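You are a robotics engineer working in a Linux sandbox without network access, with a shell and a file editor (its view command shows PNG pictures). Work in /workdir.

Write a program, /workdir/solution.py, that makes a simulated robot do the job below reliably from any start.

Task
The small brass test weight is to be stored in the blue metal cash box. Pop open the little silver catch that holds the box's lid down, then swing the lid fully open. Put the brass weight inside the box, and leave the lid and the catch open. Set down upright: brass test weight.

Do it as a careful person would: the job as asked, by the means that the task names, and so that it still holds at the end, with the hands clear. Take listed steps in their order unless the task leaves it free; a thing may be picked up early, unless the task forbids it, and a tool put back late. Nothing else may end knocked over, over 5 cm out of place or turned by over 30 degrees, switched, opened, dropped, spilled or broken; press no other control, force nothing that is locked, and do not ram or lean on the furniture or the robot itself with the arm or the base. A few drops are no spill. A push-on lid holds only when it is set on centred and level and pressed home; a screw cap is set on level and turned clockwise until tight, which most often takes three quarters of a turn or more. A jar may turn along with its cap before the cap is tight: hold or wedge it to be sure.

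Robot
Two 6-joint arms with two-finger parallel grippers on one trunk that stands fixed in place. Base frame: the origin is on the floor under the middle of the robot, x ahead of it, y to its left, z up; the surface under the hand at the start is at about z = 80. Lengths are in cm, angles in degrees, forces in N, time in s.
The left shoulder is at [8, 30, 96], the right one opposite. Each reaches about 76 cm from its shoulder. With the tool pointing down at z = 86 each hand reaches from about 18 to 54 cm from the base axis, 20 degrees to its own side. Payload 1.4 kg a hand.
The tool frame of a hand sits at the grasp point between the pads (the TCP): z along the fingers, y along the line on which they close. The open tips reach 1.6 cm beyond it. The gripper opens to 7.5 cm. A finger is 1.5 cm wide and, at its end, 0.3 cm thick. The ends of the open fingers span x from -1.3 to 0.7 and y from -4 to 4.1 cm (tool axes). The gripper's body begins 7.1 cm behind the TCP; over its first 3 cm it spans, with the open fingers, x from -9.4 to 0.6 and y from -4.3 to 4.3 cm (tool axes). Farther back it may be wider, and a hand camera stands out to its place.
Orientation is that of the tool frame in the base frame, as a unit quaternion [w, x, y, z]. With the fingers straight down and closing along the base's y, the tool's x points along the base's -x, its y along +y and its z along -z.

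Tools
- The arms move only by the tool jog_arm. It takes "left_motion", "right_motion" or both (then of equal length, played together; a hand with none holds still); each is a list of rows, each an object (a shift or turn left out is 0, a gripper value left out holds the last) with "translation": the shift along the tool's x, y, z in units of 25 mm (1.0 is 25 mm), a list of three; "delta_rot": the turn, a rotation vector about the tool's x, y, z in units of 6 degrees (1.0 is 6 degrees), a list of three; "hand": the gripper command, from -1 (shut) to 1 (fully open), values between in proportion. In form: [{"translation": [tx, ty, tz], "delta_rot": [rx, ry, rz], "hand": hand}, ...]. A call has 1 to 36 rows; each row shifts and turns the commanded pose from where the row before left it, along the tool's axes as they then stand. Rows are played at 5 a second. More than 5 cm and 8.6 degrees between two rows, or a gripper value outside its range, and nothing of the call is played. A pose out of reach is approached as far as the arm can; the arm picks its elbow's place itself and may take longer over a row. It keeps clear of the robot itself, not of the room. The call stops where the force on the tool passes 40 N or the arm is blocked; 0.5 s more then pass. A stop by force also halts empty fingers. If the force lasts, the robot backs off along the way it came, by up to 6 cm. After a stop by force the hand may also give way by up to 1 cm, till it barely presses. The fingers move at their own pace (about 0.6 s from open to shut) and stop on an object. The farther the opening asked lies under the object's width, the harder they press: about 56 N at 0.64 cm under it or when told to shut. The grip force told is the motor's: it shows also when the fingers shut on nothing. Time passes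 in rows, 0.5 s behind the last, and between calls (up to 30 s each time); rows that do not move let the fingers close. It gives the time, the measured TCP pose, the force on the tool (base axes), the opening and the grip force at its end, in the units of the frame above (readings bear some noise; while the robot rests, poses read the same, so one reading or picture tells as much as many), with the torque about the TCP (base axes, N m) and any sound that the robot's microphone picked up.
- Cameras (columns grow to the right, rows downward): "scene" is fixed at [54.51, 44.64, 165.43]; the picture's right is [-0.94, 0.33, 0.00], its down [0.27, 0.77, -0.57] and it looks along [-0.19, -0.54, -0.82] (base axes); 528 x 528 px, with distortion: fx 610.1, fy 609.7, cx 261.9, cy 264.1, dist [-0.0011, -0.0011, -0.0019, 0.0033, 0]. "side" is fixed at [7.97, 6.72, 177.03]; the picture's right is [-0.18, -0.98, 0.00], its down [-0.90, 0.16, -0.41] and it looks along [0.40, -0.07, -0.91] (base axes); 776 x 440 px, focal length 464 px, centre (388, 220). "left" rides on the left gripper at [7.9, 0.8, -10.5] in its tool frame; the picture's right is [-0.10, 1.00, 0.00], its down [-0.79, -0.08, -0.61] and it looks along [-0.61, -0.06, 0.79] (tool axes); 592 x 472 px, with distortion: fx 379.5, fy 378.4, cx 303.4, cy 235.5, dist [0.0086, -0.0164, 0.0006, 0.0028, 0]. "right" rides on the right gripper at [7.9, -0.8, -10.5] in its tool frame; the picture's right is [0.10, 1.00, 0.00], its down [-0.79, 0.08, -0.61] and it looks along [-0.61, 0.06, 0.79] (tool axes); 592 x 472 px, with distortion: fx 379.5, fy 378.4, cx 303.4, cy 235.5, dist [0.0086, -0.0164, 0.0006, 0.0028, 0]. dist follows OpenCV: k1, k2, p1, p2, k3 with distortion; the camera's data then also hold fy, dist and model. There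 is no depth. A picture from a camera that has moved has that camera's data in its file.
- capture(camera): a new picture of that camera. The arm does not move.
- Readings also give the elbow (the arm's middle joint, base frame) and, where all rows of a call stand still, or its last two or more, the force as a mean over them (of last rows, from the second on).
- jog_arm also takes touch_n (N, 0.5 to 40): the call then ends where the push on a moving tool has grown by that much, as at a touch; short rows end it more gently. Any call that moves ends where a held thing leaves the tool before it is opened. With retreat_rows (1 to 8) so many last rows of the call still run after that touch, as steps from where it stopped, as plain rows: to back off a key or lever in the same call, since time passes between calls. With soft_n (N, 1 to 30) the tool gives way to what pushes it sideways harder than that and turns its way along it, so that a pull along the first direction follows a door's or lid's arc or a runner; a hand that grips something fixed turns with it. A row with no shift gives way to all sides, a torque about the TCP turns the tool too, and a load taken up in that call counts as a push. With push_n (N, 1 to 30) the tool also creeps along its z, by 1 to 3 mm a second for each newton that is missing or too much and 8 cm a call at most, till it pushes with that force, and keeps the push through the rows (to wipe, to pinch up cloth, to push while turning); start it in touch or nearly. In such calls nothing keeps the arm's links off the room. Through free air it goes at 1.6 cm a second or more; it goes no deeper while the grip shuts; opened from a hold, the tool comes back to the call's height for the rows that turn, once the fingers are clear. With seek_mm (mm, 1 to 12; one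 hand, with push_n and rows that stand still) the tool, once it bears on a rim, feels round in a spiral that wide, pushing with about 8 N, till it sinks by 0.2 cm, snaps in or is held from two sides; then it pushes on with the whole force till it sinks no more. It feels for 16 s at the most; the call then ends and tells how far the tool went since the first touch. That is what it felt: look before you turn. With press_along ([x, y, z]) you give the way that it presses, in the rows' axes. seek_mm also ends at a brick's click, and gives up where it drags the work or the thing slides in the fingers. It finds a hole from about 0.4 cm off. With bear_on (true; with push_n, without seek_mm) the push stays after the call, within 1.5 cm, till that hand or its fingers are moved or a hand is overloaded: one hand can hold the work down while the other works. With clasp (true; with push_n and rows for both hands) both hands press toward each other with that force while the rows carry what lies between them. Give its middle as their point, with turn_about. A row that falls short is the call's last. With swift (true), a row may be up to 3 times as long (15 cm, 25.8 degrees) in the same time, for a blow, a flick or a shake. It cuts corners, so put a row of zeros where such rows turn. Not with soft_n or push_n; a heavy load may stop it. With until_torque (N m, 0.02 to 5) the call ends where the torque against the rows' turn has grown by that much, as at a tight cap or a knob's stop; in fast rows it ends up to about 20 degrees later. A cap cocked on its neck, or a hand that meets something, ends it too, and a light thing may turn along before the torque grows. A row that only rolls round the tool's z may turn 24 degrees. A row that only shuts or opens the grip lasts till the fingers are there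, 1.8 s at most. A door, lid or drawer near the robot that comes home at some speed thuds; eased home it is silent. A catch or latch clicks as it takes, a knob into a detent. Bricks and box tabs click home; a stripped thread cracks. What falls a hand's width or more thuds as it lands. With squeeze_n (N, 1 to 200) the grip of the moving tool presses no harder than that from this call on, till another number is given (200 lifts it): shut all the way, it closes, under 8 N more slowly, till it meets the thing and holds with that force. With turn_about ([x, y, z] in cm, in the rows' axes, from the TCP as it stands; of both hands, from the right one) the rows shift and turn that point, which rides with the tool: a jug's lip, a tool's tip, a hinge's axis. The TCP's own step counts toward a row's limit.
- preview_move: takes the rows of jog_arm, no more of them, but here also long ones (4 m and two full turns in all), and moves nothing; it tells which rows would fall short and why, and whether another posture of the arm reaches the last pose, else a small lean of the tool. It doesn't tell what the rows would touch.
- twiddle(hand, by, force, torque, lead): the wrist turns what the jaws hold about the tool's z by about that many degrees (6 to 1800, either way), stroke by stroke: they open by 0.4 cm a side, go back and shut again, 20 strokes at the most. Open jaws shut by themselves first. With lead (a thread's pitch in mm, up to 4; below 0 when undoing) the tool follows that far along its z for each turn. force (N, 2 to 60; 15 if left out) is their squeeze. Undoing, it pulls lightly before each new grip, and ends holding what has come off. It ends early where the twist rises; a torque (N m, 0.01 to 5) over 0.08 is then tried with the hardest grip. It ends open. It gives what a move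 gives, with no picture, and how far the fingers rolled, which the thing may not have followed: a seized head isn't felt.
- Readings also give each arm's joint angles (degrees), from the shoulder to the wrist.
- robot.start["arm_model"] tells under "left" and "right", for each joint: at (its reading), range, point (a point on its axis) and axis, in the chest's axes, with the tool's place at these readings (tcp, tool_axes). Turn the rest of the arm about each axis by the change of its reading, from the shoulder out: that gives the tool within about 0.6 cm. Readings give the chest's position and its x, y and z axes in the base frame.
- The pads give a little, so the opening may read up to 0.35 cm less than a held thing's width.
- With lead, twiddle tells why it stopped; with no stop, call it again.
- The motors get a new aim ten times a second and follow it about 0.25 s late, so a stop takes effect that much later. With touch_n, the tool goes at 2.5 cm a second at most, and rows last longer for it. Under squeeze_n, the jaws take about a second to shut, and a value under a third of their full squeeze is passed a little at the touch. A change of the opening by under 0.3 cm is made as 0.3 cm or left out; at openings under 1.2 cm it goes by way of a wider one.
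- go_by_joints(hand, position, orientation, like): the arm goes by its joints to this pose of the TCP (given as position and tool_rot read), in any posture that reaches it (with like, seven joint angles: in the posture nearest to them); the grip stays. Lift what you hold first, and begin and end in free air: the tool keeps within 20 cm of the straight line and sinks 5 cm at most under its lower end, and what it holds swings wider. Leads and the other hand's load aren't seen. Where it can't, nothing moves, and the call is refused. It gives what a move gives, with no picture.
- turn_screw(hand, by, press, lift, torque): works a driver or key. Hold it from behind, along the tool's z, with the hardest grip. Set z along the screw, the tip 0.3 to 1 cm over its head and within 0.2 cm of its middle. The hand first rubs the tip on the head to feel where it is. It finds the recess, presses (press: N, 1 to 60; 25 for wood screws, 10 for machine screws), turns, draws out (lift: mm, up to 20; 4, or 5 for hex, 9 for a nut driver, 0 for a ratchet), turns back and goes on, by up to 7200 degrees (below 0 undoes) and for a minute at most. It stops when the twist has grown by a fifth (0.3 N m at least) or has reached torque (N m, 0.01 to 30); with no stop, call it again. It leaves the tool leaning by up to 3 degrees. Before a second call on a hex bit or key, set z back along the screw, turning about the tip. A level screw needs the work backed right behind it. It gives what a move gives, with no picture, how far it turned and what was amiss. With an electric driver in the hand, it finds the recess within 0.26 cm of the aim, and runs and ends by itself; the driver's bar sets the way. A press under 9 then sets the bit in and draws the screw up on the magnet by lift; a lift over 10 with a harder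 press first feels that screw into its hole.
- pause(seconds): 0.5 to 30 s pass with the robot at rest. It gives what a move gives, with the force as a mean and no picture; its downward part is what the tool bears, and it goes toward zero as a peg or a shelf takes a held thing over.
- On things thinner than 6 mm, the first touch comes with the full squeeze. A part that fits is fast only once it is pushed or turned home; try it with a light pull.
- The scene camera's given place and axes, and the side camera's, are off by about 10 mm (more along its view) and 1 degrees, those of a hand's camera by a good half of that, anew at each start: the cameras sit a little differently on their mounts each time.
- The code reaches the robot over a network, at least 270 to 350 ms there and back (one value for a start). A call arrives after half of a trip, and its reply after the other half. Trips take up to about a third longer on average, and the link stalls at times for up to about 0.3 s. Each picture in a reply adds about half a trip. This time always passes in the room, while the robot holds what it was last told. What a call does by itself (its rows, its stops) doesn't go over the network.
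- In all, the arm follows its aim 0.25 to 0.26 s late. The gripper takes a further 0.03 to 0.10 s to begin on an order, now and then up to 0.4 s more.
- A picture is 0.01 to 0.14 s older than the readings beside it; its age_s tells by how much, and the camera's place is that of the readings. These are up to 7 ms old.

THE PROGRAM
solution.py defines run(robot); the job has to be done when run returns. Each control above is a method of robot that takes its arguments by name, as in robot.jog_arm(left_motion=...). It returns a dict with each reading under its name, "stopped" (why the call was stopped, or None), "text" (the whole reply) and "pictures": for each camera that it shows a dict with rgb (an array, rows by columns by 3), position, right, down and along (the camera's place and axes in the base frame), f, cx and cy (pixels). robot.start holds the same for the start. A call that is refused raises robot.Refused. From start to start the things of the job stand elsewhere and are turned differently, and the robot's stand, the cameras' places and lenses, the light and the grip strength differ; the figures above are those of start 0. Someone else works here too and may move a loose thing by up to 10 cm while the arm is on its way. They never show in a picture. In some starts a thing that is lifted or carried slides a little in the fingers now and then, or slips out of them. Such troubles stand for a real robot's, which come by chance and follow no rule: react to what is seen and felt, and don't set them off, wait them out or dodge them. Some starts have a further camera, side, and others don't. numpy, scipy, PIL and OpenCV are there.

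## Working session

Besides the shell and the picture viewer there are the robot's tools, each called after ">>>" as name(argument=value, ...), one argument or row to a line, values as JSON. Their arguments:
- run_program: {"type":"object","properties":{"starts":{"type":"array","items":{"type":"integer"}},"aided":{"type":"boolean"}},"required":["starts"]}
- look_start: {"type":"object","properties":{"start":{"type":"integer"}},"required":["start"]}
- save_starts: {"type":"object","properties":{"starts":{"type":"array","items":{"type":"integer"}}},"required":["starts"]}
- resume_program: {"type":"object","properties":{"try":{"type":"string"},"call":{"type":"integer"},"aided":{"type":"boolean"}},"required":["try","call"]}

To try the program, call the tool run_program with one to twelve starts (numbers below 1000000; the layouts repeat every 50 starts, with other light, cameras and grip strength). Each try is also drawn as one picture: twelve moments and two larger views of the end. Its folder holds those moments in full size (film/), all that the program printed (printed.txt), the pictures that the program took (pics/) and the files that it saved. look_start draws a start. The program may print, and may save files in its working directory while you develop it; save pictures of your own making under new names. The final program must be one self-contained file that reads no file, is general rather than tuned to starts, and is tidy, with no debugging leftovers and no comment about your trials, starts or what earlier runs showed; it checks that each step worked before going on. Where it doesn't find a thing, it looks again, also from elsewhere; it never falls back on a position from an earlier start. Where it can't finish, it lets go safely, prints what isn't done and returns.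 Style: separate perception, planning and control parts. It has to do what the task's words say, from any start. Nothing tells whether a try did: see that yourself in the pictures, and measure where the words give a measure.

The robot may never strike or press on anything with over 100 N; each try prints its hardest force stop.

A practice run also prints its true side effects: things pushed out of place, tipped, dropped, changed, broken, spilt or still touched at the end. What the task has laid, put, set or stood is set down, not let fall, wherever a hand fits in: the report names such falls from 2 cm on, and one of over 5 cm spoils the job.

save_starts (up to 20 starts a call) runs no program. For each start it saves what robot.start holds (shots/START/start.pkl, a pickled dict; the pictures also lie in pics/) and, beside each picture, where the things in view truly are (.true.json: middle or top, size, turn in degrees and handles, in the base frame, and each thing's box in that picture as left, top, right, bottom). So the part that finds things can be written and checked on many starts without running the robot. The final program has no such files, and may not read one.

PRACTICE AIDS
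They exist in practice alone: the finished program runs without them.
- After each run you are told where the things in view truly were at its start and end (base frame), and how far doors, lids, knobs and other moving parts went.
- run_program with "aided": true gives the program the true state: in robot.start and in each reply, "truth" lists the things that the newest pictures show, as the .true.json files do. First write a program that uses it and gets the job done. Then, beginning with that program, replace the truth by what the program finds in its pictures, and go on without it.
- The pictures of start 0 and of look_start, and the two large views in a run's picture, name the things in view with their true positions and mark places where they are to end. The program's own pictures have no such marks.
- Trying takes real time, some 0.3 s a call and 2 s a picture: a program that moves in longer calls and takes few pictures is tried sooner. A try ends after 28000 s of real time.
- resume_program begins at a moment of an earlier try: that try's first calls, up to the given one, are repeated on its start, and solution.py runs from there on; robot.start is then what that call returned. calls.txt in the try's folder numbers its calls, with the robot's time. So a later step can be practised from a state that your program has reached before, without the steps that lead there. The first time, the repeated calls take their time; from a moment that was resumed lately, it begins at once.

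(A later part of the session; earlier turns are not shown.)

View /workdir/v/a.png

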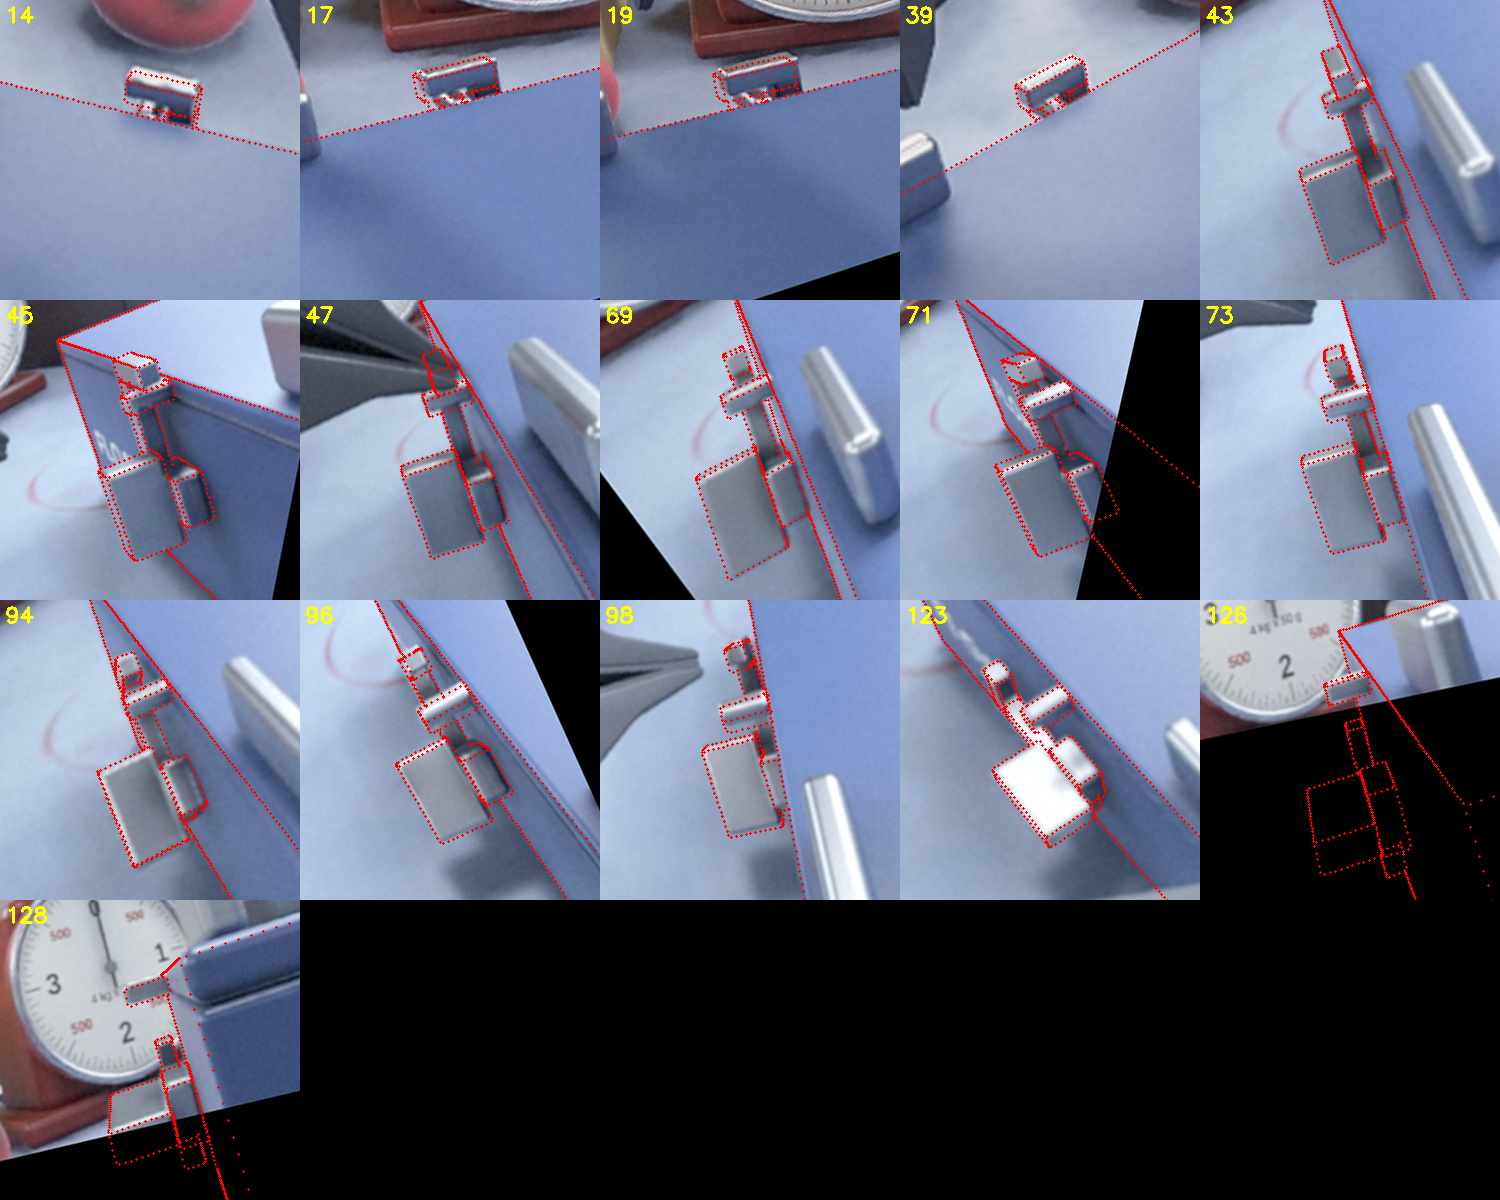

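```bash
cd /workdir; ls; wc -l src/*.py dev/*.py; cat mk.sh; cat src/a_geometry.py
```

```text
dev
mk.sh
mont.py
pics
runs
shots
solution.py
src
start0
tab.py
v
zoom.py
   357 src/a_geometry.py
   528 src/b_perception.py
   175 src/c_planning.py
   118 src/d_catch.py
   202 src/e_lid.py
   109 src/f_weight.py
   146 src/g_control.py
   466 src/h_job.py
    19 dev/a1.py
    29 dev/a2.py
    14 dev/a3.py
    33 dev/base0.py
    28 dev/e1.py
    43 dev/e2.py
    45 dev/e3.py
    65 dev/f1.py
    36 dev/feas.py
    30 dev/feas2.py
    59 dev/g1.py
    15 dev/g2.py
     7 dev/g3.py
    17 dev/kin.py
    22 dev/lib.py
    25 dev/ov.py
    20 dev/ov2.py
     7 dev/prof.py
    11 dev/t1.py
    15 dev/t_box.py
    17 dev/t_catch.py
    11 dev/t_lid.py
    18 dev/t_mv.py
    14 dev/t_tr.py
    24 dev/t_trk.py
    14 dev/t_w.py
     5 dev/tab2.py
    10 dev/v1.py
    18 dev/v2.py
    36 dev/v3.py
    10 dev/v4.py
    10 dev/v5.py
    10 dev/viz.py
    13 dev/w1.py
    12 dev/w2.py
    80 dev/wrap.py
    54 dev/x1.py
     9 dev/x2.py
     9 dev/x3.py
    34 dev/x4.py
  3049 total
#!/bin/bash
# usage: mk.sh verbose [devfile]
cd /workdir; (cat src/*.py; echo "VERBOSE=$1"; cat dev/wrap.py $2) > solution.py; python3 -c "import solution"
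"""Opens the cash box's catch and lid and stands the brass test weight inside it.

The file has four parts: geometry (frames and shapes), perception, planning and control.
Lengths are in cm and angles in degrees. The box frame has its origin under the middle of the
box, x to the right of someone who faces the catch, y toward the hinge and z up.
"""
import copy
import itertools
import math

import cv2
import numpy as np
from scipy.ndimage import map_coordinates
from scipy.spatial.distance import cdist
from scipy.spatial.transform import Rotation

# ======================================================================================
# Geometry
# ======================================================================================

SIDES = ("left", "right")
X, Y, Z = np.eye(3)


def unit(v):
    v = np.asarray(v, float)
    return v / np.maximum(np.linalg.norm(v, axis=-1, keepdims=True), 1e-12)


def norm(v):
    return np.linalg.norm(v, axis=-1)


def rotation(vector):
    """Rotation matrices for rotation vectors in degrees."""
    vector = np.asarray(vector, float)
    matrices = Rotation.from_rotvec(np.radians(vector.reshape(-1, 3))).as_matrix()
    return matrices.reshape(vector.shape[:-1] + (3, 3))


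def rotation_vector(matrix):
    vectors = np.degrees(Rotation.from_matrix(matrix.reshape(-1, 3, 3)).as_rotvec())
    return vectors.reshape(matrix.shape[:-2] + (3,))


def turn(axis, degrees):
    return rotation(np.asarray(degrees, float)[..., None] * axis)


def pose(R=np.eye(3), p=(0.0, 0.0, 0.0)):
    R, p = np.asarray(R, float), np.asarray(p, float)
    T = np.zeros(np.broadcast_shapes(R.shape[:-2], p.shape[:-1]) + (4, 4))
    T[..., :3, :3], T[..., :3, 3], T[..., 3, 3] = R, p, 1.0
    return T


def rotate(R, v):
    return (R @ np.asarray(v, float)[..., None])[..., 0]


def inverse(T):
    R = np.swapaxes(T[..., :3, :3], -1, -2)
    return pose(R, -rotate(R, T[..., :3, 3]))


def apply(T, points):
    """Points (..., n, 3) moved by the poses T (..., 4, 4)."""
    return np.asarray(points, float) @ np.swapaxes(T[..., :3, :3], -1, -2) + T[..., None, :3, 3]


def at(T, point):
    """One point moved by the poses T."""
    return rotate(T[..., :3, :3], point) + T[..., :3, 3]


def shifted(T, shift):
    return pose(T[..., :3, :3], T[..., :3, 3] + shift)


def holding(R, local, point):
    """The pose with rotation R that has its own point `local` at `point`."""
    return pose(R, np.asarray(point, float) - rotate(R, local))


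def turn_about(point, axis, degrees):
    return holding(turn(axis, degrees), point, point)


def nudge(T, change, centre):
    """T shifted by change[:3] and turned by change[3:] about a point, all in its outer frame."""
    change = np.asarray(change, float)
    return holding(rotation(change[..., 3:]), centre, centre + change[..., :3]) @ T


def blend(A, B, share):
    """Poses on the straight way from A to B."""
    share = np.asarray(share, float)[..., None]
    spin = rotation_vector(A[:3, :3].T @ B[:3, :3])
    return pose(A[:3, :3] @ rotation(share * spin), A[:3, 3] + share * (B[:3, 3] - A[:3, 3]))


def line(A, B, step=1.0, angle=4.0):
    """Poses from A (left out) to B, at most `step` and `angle` apart."""
    spin = norm(rotation_vector(A[:3, :3].T @ B[:3, :3]))
    count = max(1, math.ceil(max(norm(B[:3, 3] - A[:3, 3]) / step, spin / angle)))
    return blend(A, B, np.arange(1, count + 1) / count)


def through(poses, step=0.5):
    """Closely spaced poses on straight ways through some poses."""
    return np.concatenate([[poses[0]]] + [line(A, B, step) for A, B in zip(poses, poses[1:])])


def heading(T):
    return math.degrees(math.atan2(T[1, 0], T[0, 0]))


def wrap(degrees):
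    return (degrees + 180.0) % 360.0 - 180.0


def grid(*axes):
    return np.stack(np.meshgrid(*axes, indexing="ij"), -1).reshape(-1, len(axes)).astype(float)


def scatter(count, *ranges):
    low, high = np.array(ranges, float).T
    return np.random.default_rng(count).uniform(low, high, (count, len(ranges)))


def evolve(judge, seeds, spread, rounds=6, size=240):
    """Improves the best of the seeds by random changes. Returns the best numbers and their score."""
    random = np.random.default_rng(0)
    crowd, scores = seeds, judge(seeds)
    for number in range(rounds):
        best = np.argsort(-scores)[:max(3, size // (6 + 4 * number))]
        changes = random.normal(size=(size, crowd.shape[1])) * spread * 0.15 ** (number / rounds)
        children = crowd[random.choice(best, size)] + changes * (random.random(changes.shape) < 0.6)
        crowd, scores = np.r_[crowd[best], children], np.r_[scores[best], judge(children)]
    return crowd[scores.argmax()], scores.max()


class Block:
    """A cuboid between two corners of a frame."""

    def __init__(self, low, high, frame=np.eye(4)):
        self.low, self.high, self.frame = np.array(low, float), np.array(high, float), frame
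        self.middle, self.half = (self.low + self.high) / 2, (self.high - self.low) / 2

    def moved(self, T):
        return Block(self.low, self.high, T @ self.frame)

    def grown(self, margin):
        return Block(self.low - margin, self.high + margin, self.frame)

    def corners(self):
        return apply(self.frame, grid(*zip(self.low, self.high)))

    def distance(self, points):
        """Signed distance of points (..., 3) from the surface."""
        back = inverse(self.frame)
        local = back[:3, :3] @ points.reshape(-1, 3).T + (back[:3, 3] - self.middle)[:, None]
        beyond = np.abs(local) - self.half[:, None]
        outside = np.sqrt((np.maximum(beyond, 0.0) ** 2).sum(0))
        return (outside + np.minimum(beyond.max(0), 0.0)).reshape(points.shape[:-1])

    def hides(self, eye, points, slack=0.15):
        """Whether the block lies between the eye and the points."""
        back = inverse(self.frame)
        origin = at(back, eye)
        ray = apply(back, points) - origin
        ray = np.where(np.abs(ray) < 1e-9, 1e-9, ray)
        a, b = (self.low - origin) / ray, (self.high - origin) / ray
        enter, leave = np.minimum(a, b).max(-1), np.maximum(a, b).min(-1)
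        return (enter < leave) & (leave > 0) & (enter < 1 - slack / norm(ray))


# ---- The cash box and the weight ----

BODY = Block((-12, -8, 0), (12, 8, 7.5))
LID = Block((-12, -8, 7.52), (12, 8, 8.15))
SHUT_BOX = Block((-12, -8, 0), (12, 8, 8.15))
TAB = Block((4.05, -7.35, 8.15), (9.0, -6.7, 10.0))
PIN = Block((-0.28, -9.27, 7.55), (0.28, -8.0, 8.02))
HOOK_ARM = Block((-1.2, -8.9, 4.0), (-0.55, -8.35, 8.2))
HOOK_BAR = Block((-1.2, -8.9, 8.2), (0.7, -8.35, 8.85))
HUB = Block((-0.75, -8.87, 4.05), (0.75, -8.1, 5.5))
WING = Block((-0.37, -10.48, 3.45), (0.37, -8.87, 6.15))
CATCH = (HOOK_ARM, HOOK_BAR, HUB, WING)
CATCH_PIVOT = np.array([0.0, -8.5, 4.8])
HINGE = np.array([0.0, 8.0, 7.8])
CATCH_OPEN, LID_OPEN = 80.0, 105.0
WALL, FLOOR = 0.4, 0.3
WALLS = (Block((-12, -8, 0), (12, WALL - 8, 7.5)), Block((-12, 8 - WALL, 0), (12, 8, 7.5)),
         Block((-12, -8, 0), (WALL - 12, 8, 7.5)), Block((12 - WALL, -8, 0), (12, 8, 7.5)))
WEIGHT = Block((-1.95, -1.95, 0), (1.95, 1.95, 6.1))
WEIGHT_RADIUS, WEIGHT_CORE = 1.95, np.array([0.0, 0.0, 2.6])
# The weight's body, neck and knob, each as rings of a radius at a height.
WEIGHT_RINGS = (((1.95, 0.05), (1.95, 4.0), (0.7, 4.7)), ((0.65, 4.7), (0.65, 5.4)), ((0.7, 5.2), (1.2, 5.6), (1.15, 6.1)))


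def lid_frame(degrees):
    return turn_about(HINGE, -X, degrees)


def catch_frame(degrees):
    return turn_about(CATCH_PIVOT, -Y, degrees)


def standing(place):
    """Poses of the weight that stands upright at places on a surface."""
    return pose(p=place)


def lying(place, direction):
    """Poses of the weight that lies at places on a surface, with its knob toward a direction."""
    return holding(turn(Z, direction) @ turn(Y, 90.0), WEIGHT_CORE, np.asarray(place, float) + WEIGHT_RADIUS * Z)


def rest_change(before, after):
    """The shift, and for a lying weight the turn on its surface, that takes it from one pose at rest to another."""
    headings = [math.degrees(math.atan2(T[1, 2], T[0, 2])) for T in (before, after)]
    spin = headings[1] - headings[0] if max(before[2, 2], after[2, 2]) < 0.5 else 0.0
    return holding(turn(Z, spin), at(before, WEIGHT_CORE), at(after, WEIGHT_CORE))


def is_in_box(weight, box):
    return BODY.distance(at(inverse(box) @ weight, WEIGHT_CORE)) < 0


# ---- The robot ----

TIP = np.array([0.1, 0.0, 1.55])
FULL_WIDTH = 7.5
# Sections through a finger: z, then the x of its slanted side, then its thickness.
FINGER = np.array([(1.55, -0.45, 0.28), (0.2, -1.75, 0.52), (-1.1, -2.95, 0.78), (-3.0, -4.7, 1.55),
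                   (-4.95, -6.7, 2.35), (-6.0, -9.2, 2.4), (-7.1, -9.2, 2.4)])
FINGER_BACK = 0.7


def chain(a, b, radius, spacing=None):
    """Spheres (x, y, z, r) along a line."""
    a, b = np.array(a, float), np.array(b, float)
    count = math.ceil(norm(b - a) / (spacing or 0.8 * radius)) + 1
    return np.c_[np.linspace(a, b, count), np.full(count, radius)]


def finger_points(width):
    """Points (x, y, z, 0) on the surface of both fingers, dense near the tips."""
    points = []
    for z in (1.55, 1.1, 0.6, 0.1, -0.5, -1.1, -2.0, -3.0, -4.0, -4.95, -6.0, -7.1):
        slant, thick = (np.interp(-z, -FINGER[:, 0], FINGER[:, k]) for k in (1, 2))
        count = min(5, 2 + int((FINGER_BACK - slant) / 0.9))
        for x in np.linspace(slant, FINGER_BACK, count):
            for y in (width / 2 + thick,) + ((width / 2,) if width > 1.0 else ()):
                points += [(x, y, z, 0.0), (x, -y, z, 0.0)]
    return np.array(points)


def fingertip_skin(spacing=0.33, length=4.4):
    """Points all over the ends of the shut fingers, with a small allowance."""
    points = []
    for z in np.arange(TIP[2], TIP[2] - length, -spacing):
        slant, thick = (np.interp(-z, -FINGER[:, 0], FINGER[:, k]) + more for k, more in ((1, -0.2), (2, 0.08)))
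        xs = np.linspace(slant, FINGER_BACK, min(8, 2 + round((FINGER_BACK - slant) / spacing / 1.5)))
        ys = np.linspace(-thick, thick, 2 + round(1.5 * thick / spacing))[1:-1]
        points += [(x, y, z) for x in xs for y in (-thick, thick)] + [(x, y, z) for x in xs[[0, -1]] for y in ys]
    return np.array(points)


SKIN = fingertip_skin()
HAND_SPHERES = np.concatenate(
    [chain((x, -4.0, -8.3), (x, 4.0, -8.3), 1.4, 2.0) for x in (-0.7, -3.2, -5.7, -8.1)]
    + [chain((-4.4, 0, -11), (-4.4, 0, -14), 3.1), chain((-8.2, 0, -11), (-8.2, 0, -11), 1.9),
       chain((-1.5, 0, -12.7), (8.0, 0, -11.5), 1.0, 1.3), chain((8.7, 0, -11.6), (8.7, 0, -11.6), 2.2)])
WRIST_SPHERES = np.concatenate([chain((-6.3, 0, 7.4), (0.3, 0, 7.4), 3.6), chain((-4.8, 0, 4), (-4.8, 0, 4), 2.6),
                                chain((0, -1, 0), (0, 1, 0), 3.4), chain((0, 0, 3), (0, 0, 3), 3.0)])
FOREARM_SPHERES = np.concatenate([chain((-5.8, 0, 6), (-5.8, 0, 24.5), 3.5), chain((0, -1.6, 0), (0, 1.6, 0), 3.6),
                                  chain((-6, -1.6, 5), (-6, 1.6, 5), 4.0)])
UPPER_ARM_SPHERES = chain((0, 0, 12), (0, 0, 24), 3.6)
MOVING_JOINTS = [0, 1, 3, 4, 5, 6]


class Arm:
    """Kinematics and shape of one arm, in the base frame. Joint vectors hold the readings of the six moving joints."""

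    def __init__(self, start, side):
        model = start["arm_model"][side]
        chest = pose(np.array(start["chest axes"], float).T, start["chest position"])
        axes = np.array(model["axis"], float)[MOVING_JOINTS] @ chest[:3, :3].T
        points = apply(chest, np.array(model["point"], float)[MOVING_JOINTS])
        tcp = at(chest, model["tcp"])
        for j in range(5, -1, -1):
            back = turn_about(points[j], unit(axes[j]), -model["at"][MOVING_JOINTS[j]])
            axes[j + 1:] = axes[j + 1:] @ back[:3, :3].T
            points[j + 1:] = apply(back, points[j + 1:])
            tcp = at(back, tcp)
        self.side = side
        self.limits = np.array(model["range"], float)[MOVING_JOINTS]
        self.sign = np.sign(axes[0, 2])
        self.base = np.array([points[0, 0], points[0, 1], points[1, 2]])
        self.shoulder = points[1, 0] - points[0, 0]
        self.upper = points[2, 2] - points[1, 2]
        self.fore = (points[3] - points[2]) * (1, 0, 1)
        self.straight = -math.degrees(math.atan2(self.fore[0], self.fore[2]))
        self.wrist = points[4, 2] - points[3, 2]
        self.reach = np.array([tcp[0] - points[5, 0], 0.0, abs(tcp[1] - points[4, 1])])
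        self.offsets, self.seat = np.zeros(6), np.eye(4)

    def corrected(self, errors):
        """The same arm with six joint offsets, and a shift and a turn of the whole arm."""
        arm = copy.copy(self)
        arm.offsets, arm.seat = errors[:6], nudge(np.eye(4), errors[6:], self.base)
        return arm

    def frames(self, q):
        """Frames of the upper arm, forearm, wrist and tool."""
        q = np.moveaxis(q + self.offsets, -1, 0)
        upper = self.seat @ pose(turn(Z, self.sign * q[0]), self.base) @ pose(turn(Y, q[1]), self.shoulder * X)
        fore = upper @ pose(turn(Y, q[2]), self.upper * Z)
        wrist = fore @ pose(turn(Y, q[3]), self.fore)
        R = turn(X, self.sign * (q[4] - 90.0)) @ turn(Z, self.sign * q[5])
        return upper, fore, wrist, wrist @ pose(R, self.wrist * Z + rotate(R, self.reach))

    def tool(self, q):
        return self.frames(q)[3]

    def solve(self, T):
        """Joints for tool poses, and the room left to the nearest limit (below 0: out of reach)."""
        T = inverse(self.seat) @ T
        centre = at(T, -self.reach) - self.base
        yaw = np.degrees(np.arctan2(centre[..., 1], centre[..., 0]))
        R = turn(Z, -yaw) @ T[..., :3, :3]
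        pitch = np.degrees(np.arctan2(R[..., 0, 2], R[..., 2, 2]))
        pitch = (pitch + 60.0) % 360.0 - 60.0
        lean = -np.degrees(np.arcsin(np.clip(R[..., 1, 2], -1, 1)))
        rest = turn(X, -lean) @ turn(Y, -pitch) @ R
        roll = np.degrees(np.arctan2(rest[..., 1, 0], rest[..., 0, 0]))
        out = norm(centre[..., :2]) - self.shoulder - self.wrist * np.sin(np.radians(pitch))
        up = centre[..., 2] - self.wrist * np.cos(np.radians(pitch))
        fore, span = norm(self.fore), np.hypot(out, up)
        cosine = (span ** 2 - self.upper ** 2 - fore ** 2) / (2 * self.upper * fore)
        bend = np.arccos(np.clip(cosine, -1, 1))
        shoulder = np.degrees(np.arctan2(out, up) - np.arctan2(fore * np.sin(bend), self.upper + fore * np.cos(bend)))
        elbow = np.degrees(bend) + self.straight
        q = np.stack([self.sign * yaw, shoulder, elbow, pitch - shoulder - elbow,
                      90.0 + self.sign * lean, self.sign * roll], -1) - self.offsets
        room = np.minimum(q - self.limits[:, 0], self.limits[:, 1] - q).min(-1)
        return q, np.minimum(room, 8.0 * (self.upper + fore - span))

    def spheres(self, q, width):
        """Centres (..., n, 3) and radii (n) that cover the arm; the fingers' points come first."""
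        upper, fore, wrist, tool = self.frames(q)
        parts = ((tool, finger_points(width)), (tool, HAND_SPHERES), (wrist, WRIST_SPHERES),
                 (fore, FOREARM_SPHERES), (upper, UPPER_ARM_SPHERES))
        return (np.concatenate([apply(T, s[:, :3]) for T, s in parts], -2),
                np.concatenate([s[:, 3] for _, s in parts]))
```

```bash
cd /workdir; cat src/h_job.py
```

```text
MOST_TRIES = 4


class Job:
    """The steps of the job, and what is known of the things."""

    def __init__(self, robot):
        self.robot, pictures = robot, robot.start["pictures"]
        self.tracker = Tracker({side: Arm(robot.start, side) for side in SIDES},
                               {name: camera_pose(picture) for name, picture in pictures.items() if name not in SIDES})
        self.hands = {side: Hand(robot, side, self.tracker) for side in SIDES}
        self.catch_model, self.lenses, self.parked = CatchModel(), {}, {}
        self.catch, self.seen_catch, self.lid, self.edge = 0.0, 0.0, 0.0, None
        self.weight, self.carrier, self.grasp = None, None, None
        self.set_down, self.dropped, self.drags, self.failed_strokes = False, False, 0, []

    @property
    def box(self):
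        return self.tracker.box()

    # ---- Moving about ----

    def space(self, side, lid=True, weight=True, box=None):
        """The obstacles for one arm, with or without the lid and the weight, and maybe with the box elsewhere."""
        box = self.box if box is None else box
        blocks = [block.moved(box) for block in box_obstacles(self.lid if lid else None, self.catch)]
        if weight and self.weight is not None:
            blocks.append(WEIGHT.moved(self.weight))
        other = self.hands[SIDES[side == "left"]]
        centres, radii = other.arm.spheres(self.parked[other.side] if self.is_parked(self.hands[side]) else other.joints,
                                           FULL_WIDTH)
        keep = (radii > 0) | (np.arange(len(radii)) % 6 == 0)
        return Space(blocks + shop_blocks(self.edge, box), (centres[keep], radii[keep] + 2.0))

    def travel(self, hand, goal):
        """Takes an arm to a joint vector on a free way."""
        load = apply(inverse(self.grasp), WEIGHT_HULL) if hand is self.carrier else None
        for margin in (3.5, 2.0):
            route = plan_route(hand.arm, hand.joints, goal, self.space(hand.side), hand.width, load, margin)
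            if route is not None:
                return hand.follow(route) if load is None else hand.follow(route, 2.5, True)
        raise Failed(f"there is no free way for the {hand.side} arm")

    def is_parked(self, hand):
        return norm(hand.joints - self.parked[hand.side]) < 6

    def park(self, hand):
        if not self.is_parked(hand):
            self.travel(hand, self.parked[hand.side])

    def use(self, side):
        """The hand of that side, with the other one out of its way."""
        self.park(self.hands[SIDES[side == "left"]])
        return self.hands[side]

    # ---- Looking ----

    def camera(self, name):
        return self.tracker.camera(name, self.hands[name].joints if name in self.hands else None)

    def view(self, name):
        """A new picture, with the robot masked out."""
        view = View(self.robot.capture(camera=name)["pictures"][name], name)
        for hand in self.hands.values():
            if hand.side == name:
                view.cover_hand(self.tracker.mounts[name], hand.width)
            else:
                centres, radii = hand.arm.spheres(hand.joints, hand.width)
                view.cover_spheres(apply(inverse(self.camera(name)), centres), radii + 1.0)
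        return view

    def get_ready(self):
        """Lifts both hands out of the way and finds where their cameras sit."""
        for side, hand in self.hands.items():
            views = [View(self.robot.start["pictures"][side], side)]
            mount = inverse(hand.reading) @ views[0].frame
            outward = np.sign(hand.pose[1, 3])
            raised = shifted(hand.pose, 9.0 * Z)
            rest = pose(turn(Z, 25.0 * outward) @ turn(Y, -15.0) @ DOWN, (29.0, 42.0 * outward, 103.0))
            for target, pace in ((raised, 1.5), (rest, 3.5)):
                hand.move(target, pace)
                views.append(View(self.robot.capture(camera=side)["pictures"][side], side))
            self.tracker.mounts[side] = calibrate_mount(views, mount, hand.width)[0]
            self.lenses[side], self.parked[side] = views[-1], hand.joints

    def lens(self, hand):
        lens = self.lenses[hand.side]
        lens.free[:] = 1
        lens.cover_hand(self.tracker.mounts[hand.side], hand.width)
        return lens

    def find_box(self):
        """Looks for the box anywhere with the fixed cameras."""
        views = [self.view(name) for name in self.tracker.fixed]
        found = []
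        for lid in (self.lid, LID_OPEN if self.lid < 50 else 0.0, 70.0, 35.0):
            found += [(view, lid) + search_box(view, self.camera(view.name), lid) for view in views]
            _, self.lid, box, fit = max(found, key=lambda entry: entry[3].quality)
            if self.catch < 20 or fit.quality > 1.9:
                break
        if not fit.is_good():
            raise Failed("the box was not found")
        if self.lid < 1:
            votes = [facing_evidence(view, fit.relative) * np.sign(other[:3, 0] @ box[:3, 0]) for view, lid, other, fit in found
                     if lid < 1 and fit.is_good() and norm(other[:3, 3] - box[:3, 3]) < 7]
            box = box @ pose(turn(Z, 180.0 * (sum(votes) < 0)))
        self.tracker.put_box(box)
        for view in views:
            self.tracker.observe(view, None, (self.lid,))
        if self.edge is None:
            self.edge = counter_edge(views, [self.camera(view.name) for view in views], self.box)

    def find_weight(self):
        """Looks for the weight anywhere on the free part of the counter, or in the box, with the fixed cameras."""
        def allowed(points):
            return (points[:, 0] > self.edge - 4) & (points[:, 0] < self.edge + 38) & (np.abs(points[:, 1]) < 60)

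        found = [find_weight(self.view(name), self.camera(name), self.box, self.lid, allowed, 0.03 if self.dropped else 0.2)
                 for name in self.tracker.fixed]
        weight, match = max(found, key=lambda pair: pair[1])
        self.weight = weight if match > 0.62 else None

    def see_box(self, hand, lids=None, doubt=(0.05, 0.05, 0.2)):
        """Looks at the box from where the hand is. Returns the picture and the fit."""
        view = self.view(hand.side)
        view.cover_brass()
        for spread in (doubt, (1.5, 1.5, 4.0), (4.0, 4.0, 8.0)):
            fit, lid = self.tracker.observe(view, hand.joints, lids or (self.lid,), self.seen_catch, spread)
            if fit.is_good():
                self.lid = lid
                break
        return view, fit

    def see_weight(self, hand, reach=12.0):
        """Looks for the weight near where it was, from where the hand is. Returns its pose or None."""
        centre = at(self.weight, WEIGHT_CORE)
        weight, match = find_weight(self.view(hand.side), self.camera(hand.side), self.box, self.lid,
                                    lambda points: norm(points - centre) < reach, 0.01 if self.dropped else 0.1)
        return weight if match > 0.62 else None

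    def look_at(self, hand, points, distance, near, loyalty):
        """Takes a hand to where its camera sees some points."""
        hiders = [block.moved(self.box).grown(-0.15) for block in solid_parts(self.lid)]
        goal = plan_look(hand.arm, self.lens(hand), self.tracker.mounts[hand.side], points, hiders, distance,
                         near, loyalty, self.space(hand.side), hand.width)
        if goal is None:
            raise Failed(f"the {hand.side} hand has no place to look from")
        self.travel(hand, goal)

    def survey_box(self, hand, near, loyalty=0.02, lids=None, doubt=(0.05, 0.05, 0.2)):
        """Looks at the whole box and its catch, from a posture like `near`."""
        catch = apply(catch_frame(self.catch), [(0.5, -8.7, 8.8), (-1.2, -8.9, 8.8), (0, -10.4, 6.1), (0, -10.4, 3.5)])
        rim = np.r_[grid((-12, -6, 6, 12), (-8,), (8.2,)), grid((-12, 12), (-3, 8), (8.2,))]
        if self.lid < 1:
            self.look_at(hand, apply(self.box, np.r_[rim, [(0, 8, 8.2)], catch]), 24.0, near, loyalty)
        else:
            top = apply(lid_frame(self.lid), grid((-12.2, 0, 12.2), (-8.2,), (7.8,)))
            self.look_at(hand, apply(self.box, np.r_[rim, top, catch[:2]]), 34.0, near, loyalty)
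        view, fit = self.see_box(hand, lids, doubt)
        if not fit.is_good():
            raise Failed("the box is not where it was")
        return view, fit

    def get_to_know(self, hand, near):
        """Has a hand look at the box if it has not done so yet, which tells the errors of its readings."""
        if hand.side not in self.tracker.last_joints:
            self.survey_box(hand, hand.arm.solve(near)[0])

    def approach(self, hand, hover):
        """Takes a hand to a pose in the box's frame from the open, looking at the box from there and again on arrival.

        Returns the pose in the open, in the box's frame.
        """
        box = self.box
        outside = stand_off(hand.arm, box @ hover, self.space(hand.side), hand.width)
        self.travel(hand, hand.arm.solve(outside)[0])
        self.see_box(hand)
        self.expect_box(box)
        hand.move(self.box @ hover)
        self.see_box(hand)
        self.expect_box(box)
        return inverse(box) @ outside

    def expect_box(self, box):
        if norm(apply(self.box, BODY.corners()) - apply(box, BODY.corners())).max() > 2.0:
            raise Failed("the box has moved")

    # ---- The catch ----

    def best_stroke(self, sides, angle, box=None):
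        return max((plan_stroke(self.catch_model, self.hands[side].arm, self.box if box is None else box, angle,
                                self.space(side, box=box), self.hands[side].joints, self.failed_strokes) for side in sides),
                   key=lambda stroke: stroke.score)

    def push_catch(self, hand, stroke):
        """Makes a stroke and looks how far it has turned the catch."""
        before = self.catch
        outside = self.approach(hand, stroke.hover)
        passed, _ = hand.push(self.box @ stroke.start, self.box[:3, :3] @ stroke.way, stroke.length + 0.15,
                              1.5 + 1.3 * min(stroke.way[2], 0.0) ** 2)
        self.catch, self.seen_catch = self.catch_model.follow(before, inverse(self.box) @ passed), None
        hand.move(self.box @ stroke.hover, 1.0)
        hand.move(self.box @ outside)
        self.read_catch(*self.survey_box(hand, hand.joints, doubt=(0.5, 0.5, 1.5)))
        self.failed_strokes = self.failed_strokes + [stroke] if self.catch < before + 8 else []

    def read_catch(self, view, fit):
        evidence = catch_evidence(view, fit.relative, self.lid)
        self.catch = CATCH_ANGLES[(evidence - np.minimum(((CATCH_ANGLES - self.catch) / 25) ** 2, 1)).argmax()]
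        self.seen_catch = self.catch if evidence.max() > 4 else None
        return evidence

    def open_catch(self):
        if self.catch > 75 or self.lid > 0:
            return
        side = self.bring_within_reach()
        hand = self.use(side)
        hand.grip(0.0, 15)
        self.read_catch(*self.survey_box(hand, hand.arm.solve(self.box @ self.best_stroke([side], self.catch).hover)[0]))
        for _ in range(8):
            if self.catch > 75 or (self.catch > 69 and len(self.failed_strokes) > 1):
                return
            stroke = self.best_stroke([side], self.catch)
            if stroke.score < -20:
                break
            self.push_catch(hand, stroke)
        raise Failed("the catch does not open")

    # ---- The lid ----

    def best_swing(self, sides, box=None):
        box, found = self.box if box is None else box, []
        for side in sides:
            hand, space = self.hands[side], self.space(side, lid=False, box=box)
            found += [plan_pinch(hand.arm, box, swinging(self.lid), space, hand.joints),
                      plan_shove(hand.arm, box, self.lid, space, hand.joints) if self.lid > 20
                      else plan_prise(hand.arm, box, max(self.catch, 60.0), space, hand.joints)]
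        return max((swing for swing in found if swing), key=lambda swing: swing.score)

    def swing(self, hand, swing, squeeze):
        """Moves the lid, and maybe the box with it, in a planned way."""
        hand.grip(swing.opening, squeeze)
        self.approach(hand, swing.hover)
        box = self.box
        hover, start = box @ swing.hover, box @ swing.legs[0][0]
        hand.settle(hover, 0.2, 3)
        if swing.opening:
            hand.move(start, 0.8)
            hand.settle(start, 0.2)
            hand.grip(0.0, squeeze)
            if abs(hand.width - swing.held) > 0.45:
                raise Failed("the tab was missed")
        else:
            way = (start - hover)[:3, 3]
            hand.push(hover, unit(way), norm(way), 0.9)
        for leg in swing.legs:
            hand.work(box @ leg, *((3.0, 1.2) if leg is swing.legs[-1] else (1.0, 0.5)))
        hand.relax()
        hand.grip(swing.opening)
        hand.move(box @ swing.leave)

    def open_lid(self):
        for _ in range(5):
            if self.lid > 100:
                return
            swing = self.best_swing(SIDES)
            hand = self.use(swing.side)
            if hand.side not in self.tracker.last_joints:
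                self.get_to_know(hand, self.box @ swing.hover)
                swing = self.best_swing([hand.side])
            if swing.score < -20:
                break
            self.swing(hand, swing, 15)
            self.lid = LID_OPEN
            self.read_lid(hand)
        raise Failed("the lid does not open")

    def read_lid(self, hand):
        self.survey_box(hand, hand.joints, 0.004, (LID_OPEN, 101.0, 97.0, 92.0, 85.0, 0.0), (0.7, 0.7, 2.0))

    # ---- The box's place ----

    def ease(self, box, sides=SIDES):
        """How well the hands can finish the catch and swing the lid with the box at a pose, and the hand for the catch."""
        stroke = self.best_stroke(sides, 52.0, box)
        return stroke.score + self.best_swing(SIDES, box).score, stroke.side

    def bring_within_reach(self):
        """Draws the box a little nearer and turns it if the catch or the lid is hard to reach. Returns the catch's hand."""
        best, side = self.ease(self.box)
        if best > -4.2 or self.drags > 1:
            return side
        chosen = None
        for other, yaw in [(other, yaw) for other in SIDES for yaw in (-25.0, 25.0, -45.0, 45.0)]:
            nearer = 4.0 * unit((self.hands[other].arm.base - self.box[:3, 3]) * (1, 1, 0))
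            goal = shifted(self.box @ pose(turn(Z, yaw)), nearer)
            way = blend(self.box, goal, np.linspace(0.2, 1, 5))
            if goal[0, 3] < self.edge + 7.5 or (self.weight is not None and min(
                    BODY.moved(box).distance(at(self.weight, WEIGHT_CORE)) for box in way) < 6):
                continue
            score = self.ease(goal, [other])[0] - 0.5 - 2.0 * (abs(yaw) > 30)
            if score > best:
                drag = self.best_drag(goal, SIDES)
                if score + 0.5 * drag.score > best:
                    best, side, chosen = score + 0.5 * drag.score, other, (goal, drag)
        if chosen:
            self.drag_box(*chosen)
        return side

    def best_drag(self, goal, sides):
        return max((plan_pinch(self.hands[side].arm, self.box, sliding(inverse(self.box) @ goal), self.space(side, lid=False),
                               self.hands[side].joints) for side in sides), key=lambda drag: drag.score)

    def drag_box(self, goal, drag):
        """Slides the shut box to a pose by its tab."""
        hand, move = self.use(drag.side), inverse(self.box) @ goal
        self.get_to_know(hand, self.box @ drag.hover)
        self.swing(hand, self.best_drag(self.box @ move, [hand.side]), 45)
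        self.drags += 1
        self.tracker.state[:3] += np.r_[self.box[:2, :3] @ move[:3, 3], heading(move)]
        self.survey_box(hand, hand.joints, doubt=(1.2, 1.2, 5.0))

    # ---- The weight ----

    def pick_up(self, hand, hold):
        """Grasps the weight, looking at it on the way down, and lifts it."""
        hand.grip(FULL_WIDTH)
        self.travel(hand, hand.arm.solve(hold.path[-1])[0])
        path = hold.path
        for stop in (1, 0):
            seen = self.see_weight(hand)
            if seen is None and not stop:
                break
            if seen is None:
                raise Failed("the weight is not where it was")
            move, self.weight = rest_change(hold.rest, seen), seen
            if norm(at(move @ hold.path[0], TIP) - at(path[0], TIP)) > 3.0 or seen[:3, 2] @ hold.rest[:3, 2] < 0.9:
                raise Failed("the weight has moved")
            path = move @ hold.path
            hand.follow(through([hand.pose] + list(path[stop:-1 if stop else 1][::-1])), 1.2)
        hand.settle(path[0], 0.2, 3)
        hand.grip(0.0, 50)
        if not 1.0 < hand.width < 4.4:
            raise Failed("the weight was missed")
        self.carrier, self.grasp, self.weight, self.set_down = hand, hold.grasp, None, False
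        hand.work(through(path[:2]), 1.5, 0.8)
        hand.work(through(path[1:]), 4.0, 1.5, 0.5)

    def see_load(self, hand):
        """Looks how the weight sits in the fingers."""
        grasp, match = find_load(self.view(hand.side), self.tracker.mounts[hand.side], self.grasp)
        if hand.width < 0.8:
            raise Failed("the weight has slipped out of the fingers")
        return grasp, match

    def put_down(self, hand, hold):
        """Carries the weight over its place, lowers it till the surface bears it, and lets go."""
        box = self.box
        self.travel(hand, hand.arm.solve(hold.path[-1])[0])
        hand.work(hold.path[-1:], tolerance=0.4)
        path = hold.path
        if is_in_box(hold.rest, box):
            self.see_box(hand)
            self.expect_box(box)
            path = self.box @ inverse(box) @ path
        self.see_load(hand)
        hand.work(through(path[:0:-1]), 3.0, 1.0, 0.35)
        _, left = hand.push(path[1], -Z, CLEAR_OF_REST + 2.0, 1.3)
        if left < 0.3:
            raise Failed("the weight met no surface")
        hand.relax()
        self.carrier, self.weight = None, path[0] @ inverse(self.grasp)
        hand.grip(FULL_WIDTH)
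        self.set_down = True
        hand.follow(through([hand.pose] + list(path[1:])), 1.2)

    def place_for_load(self):
        """The best hold to put the carried weight down: in the box, or else on the counter."""
        arm, space = self.carrier.arm, self.space(self.carrier.side)
        spots = spots_on_counter(self.box, self.edge, space)
        for rests, in_box, least in ((spots_in_box(self.box), True, -3.5), (standing(spots), False, -20),
                                     (np.concatenate([lying(spots, way) for way in range(0, 360, 45)]), False, -20)):
            hold = plan_holds(arm, space, rests, in_box, self.grasp[None], 600)[0]
            if hold and hold.score > least - 2.2 * (self.grasp[2, 3] > 4.5):
                return hold
        raise Failed("there is no place for the weight")

    def check_weight(self, hand):
        """Looks for the weight that has been put down, from above if it does not show from where the hand is."""
        seen = self.see_weight(hand)
        if seen is None or seen[2, 2] < 0.5:
            self.look_at(hand, apply(self.weight, WEIGHT_HULL), 24.0, hand.joints, 0.004)
            seen = self.see_weight(hand, 25.0)
        if seen is None:
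            raise Failed("the weight is not where it was put")
        self.weight, self.dropped = seen, seen[2, 2] < 0.5

    def is_stored(self):
        return self.set_down and self.weight is not None and self.weight[2, 2] > 0.9 and is_in_box(self.weight, self.box)

    def store_weight(self):
        for _ in range(5):
            if self.is_stored():
                return
            if self.carrier:
                hand, place = self.carrier, self.place_for_load()
            else:
                if self.weight is None:
                    raise Failed("the weight was not found")
                plan = plan_transfer({side: hand.arm for side, hand in self.hands.items()},
                                     {side: self.space(side, weight=False) for side in SIDES}, self.weight, self.box, self.edge)
                if plan is None:
                    raise Failed("the weight is out of reach")
                hand, place = self.use(plan[0].side), plan[1]
                self.get_to_know(hand, place.path[-1])
                self.pick_up(hand, plan[0])
            self.put_down(hand, place)
            self.check_weight(hand)

    # ---- Before, between and after the steps ----

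    def back_off(self, hand):
        """Lets go of the box and moves a hand a little into the open."""
        if hand is self.carrier and hand.width < 0.8:
            self.carrier, self.dropped = None, True
        if hand is self.carrier:
            return hand.work(through([hand.pose, stand_off(hand.arm, hand.pose, self.space(hand.side), hand.width, 3.0)]))
        if not self.is_parked(hand):
            hand.relax()
            if hand.opening < hand.width - 0.4:
                hand.grip(min(FULL_WIDTH, hand.width + 3.0))
            hand.move(stand_off(hand.arm, hand.pose, self.space(hand.side), hand.width))

    def take_stock(self):
        """Takes the hands out of the way and finds the things anew."""
        if self.edge is not None:
            for hand in self.hands.values():
                self.back_off(hand)
            try:
                self.find_box()
            except Failed:
                pass
            for hand in self.hands.values():
                if hand is not self.carrier:
                    self.park(hand)
        self.find_box()
        if not self.carrier:
            self.find_weight()


def run(robot):
    job = Job(robot)
    job.get_ready()
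    for _ in range(MOST_TRIES):
        try:
            job.take_stock()
            job.open_catch()
            job.open_lid()
            job.store_weight()
            for hand in job.hands.values():
                job.park(hand)
            return
        except (Failed, robot.Refused) as trouble:
            print(f"Trying again, as {trouble}.")
```

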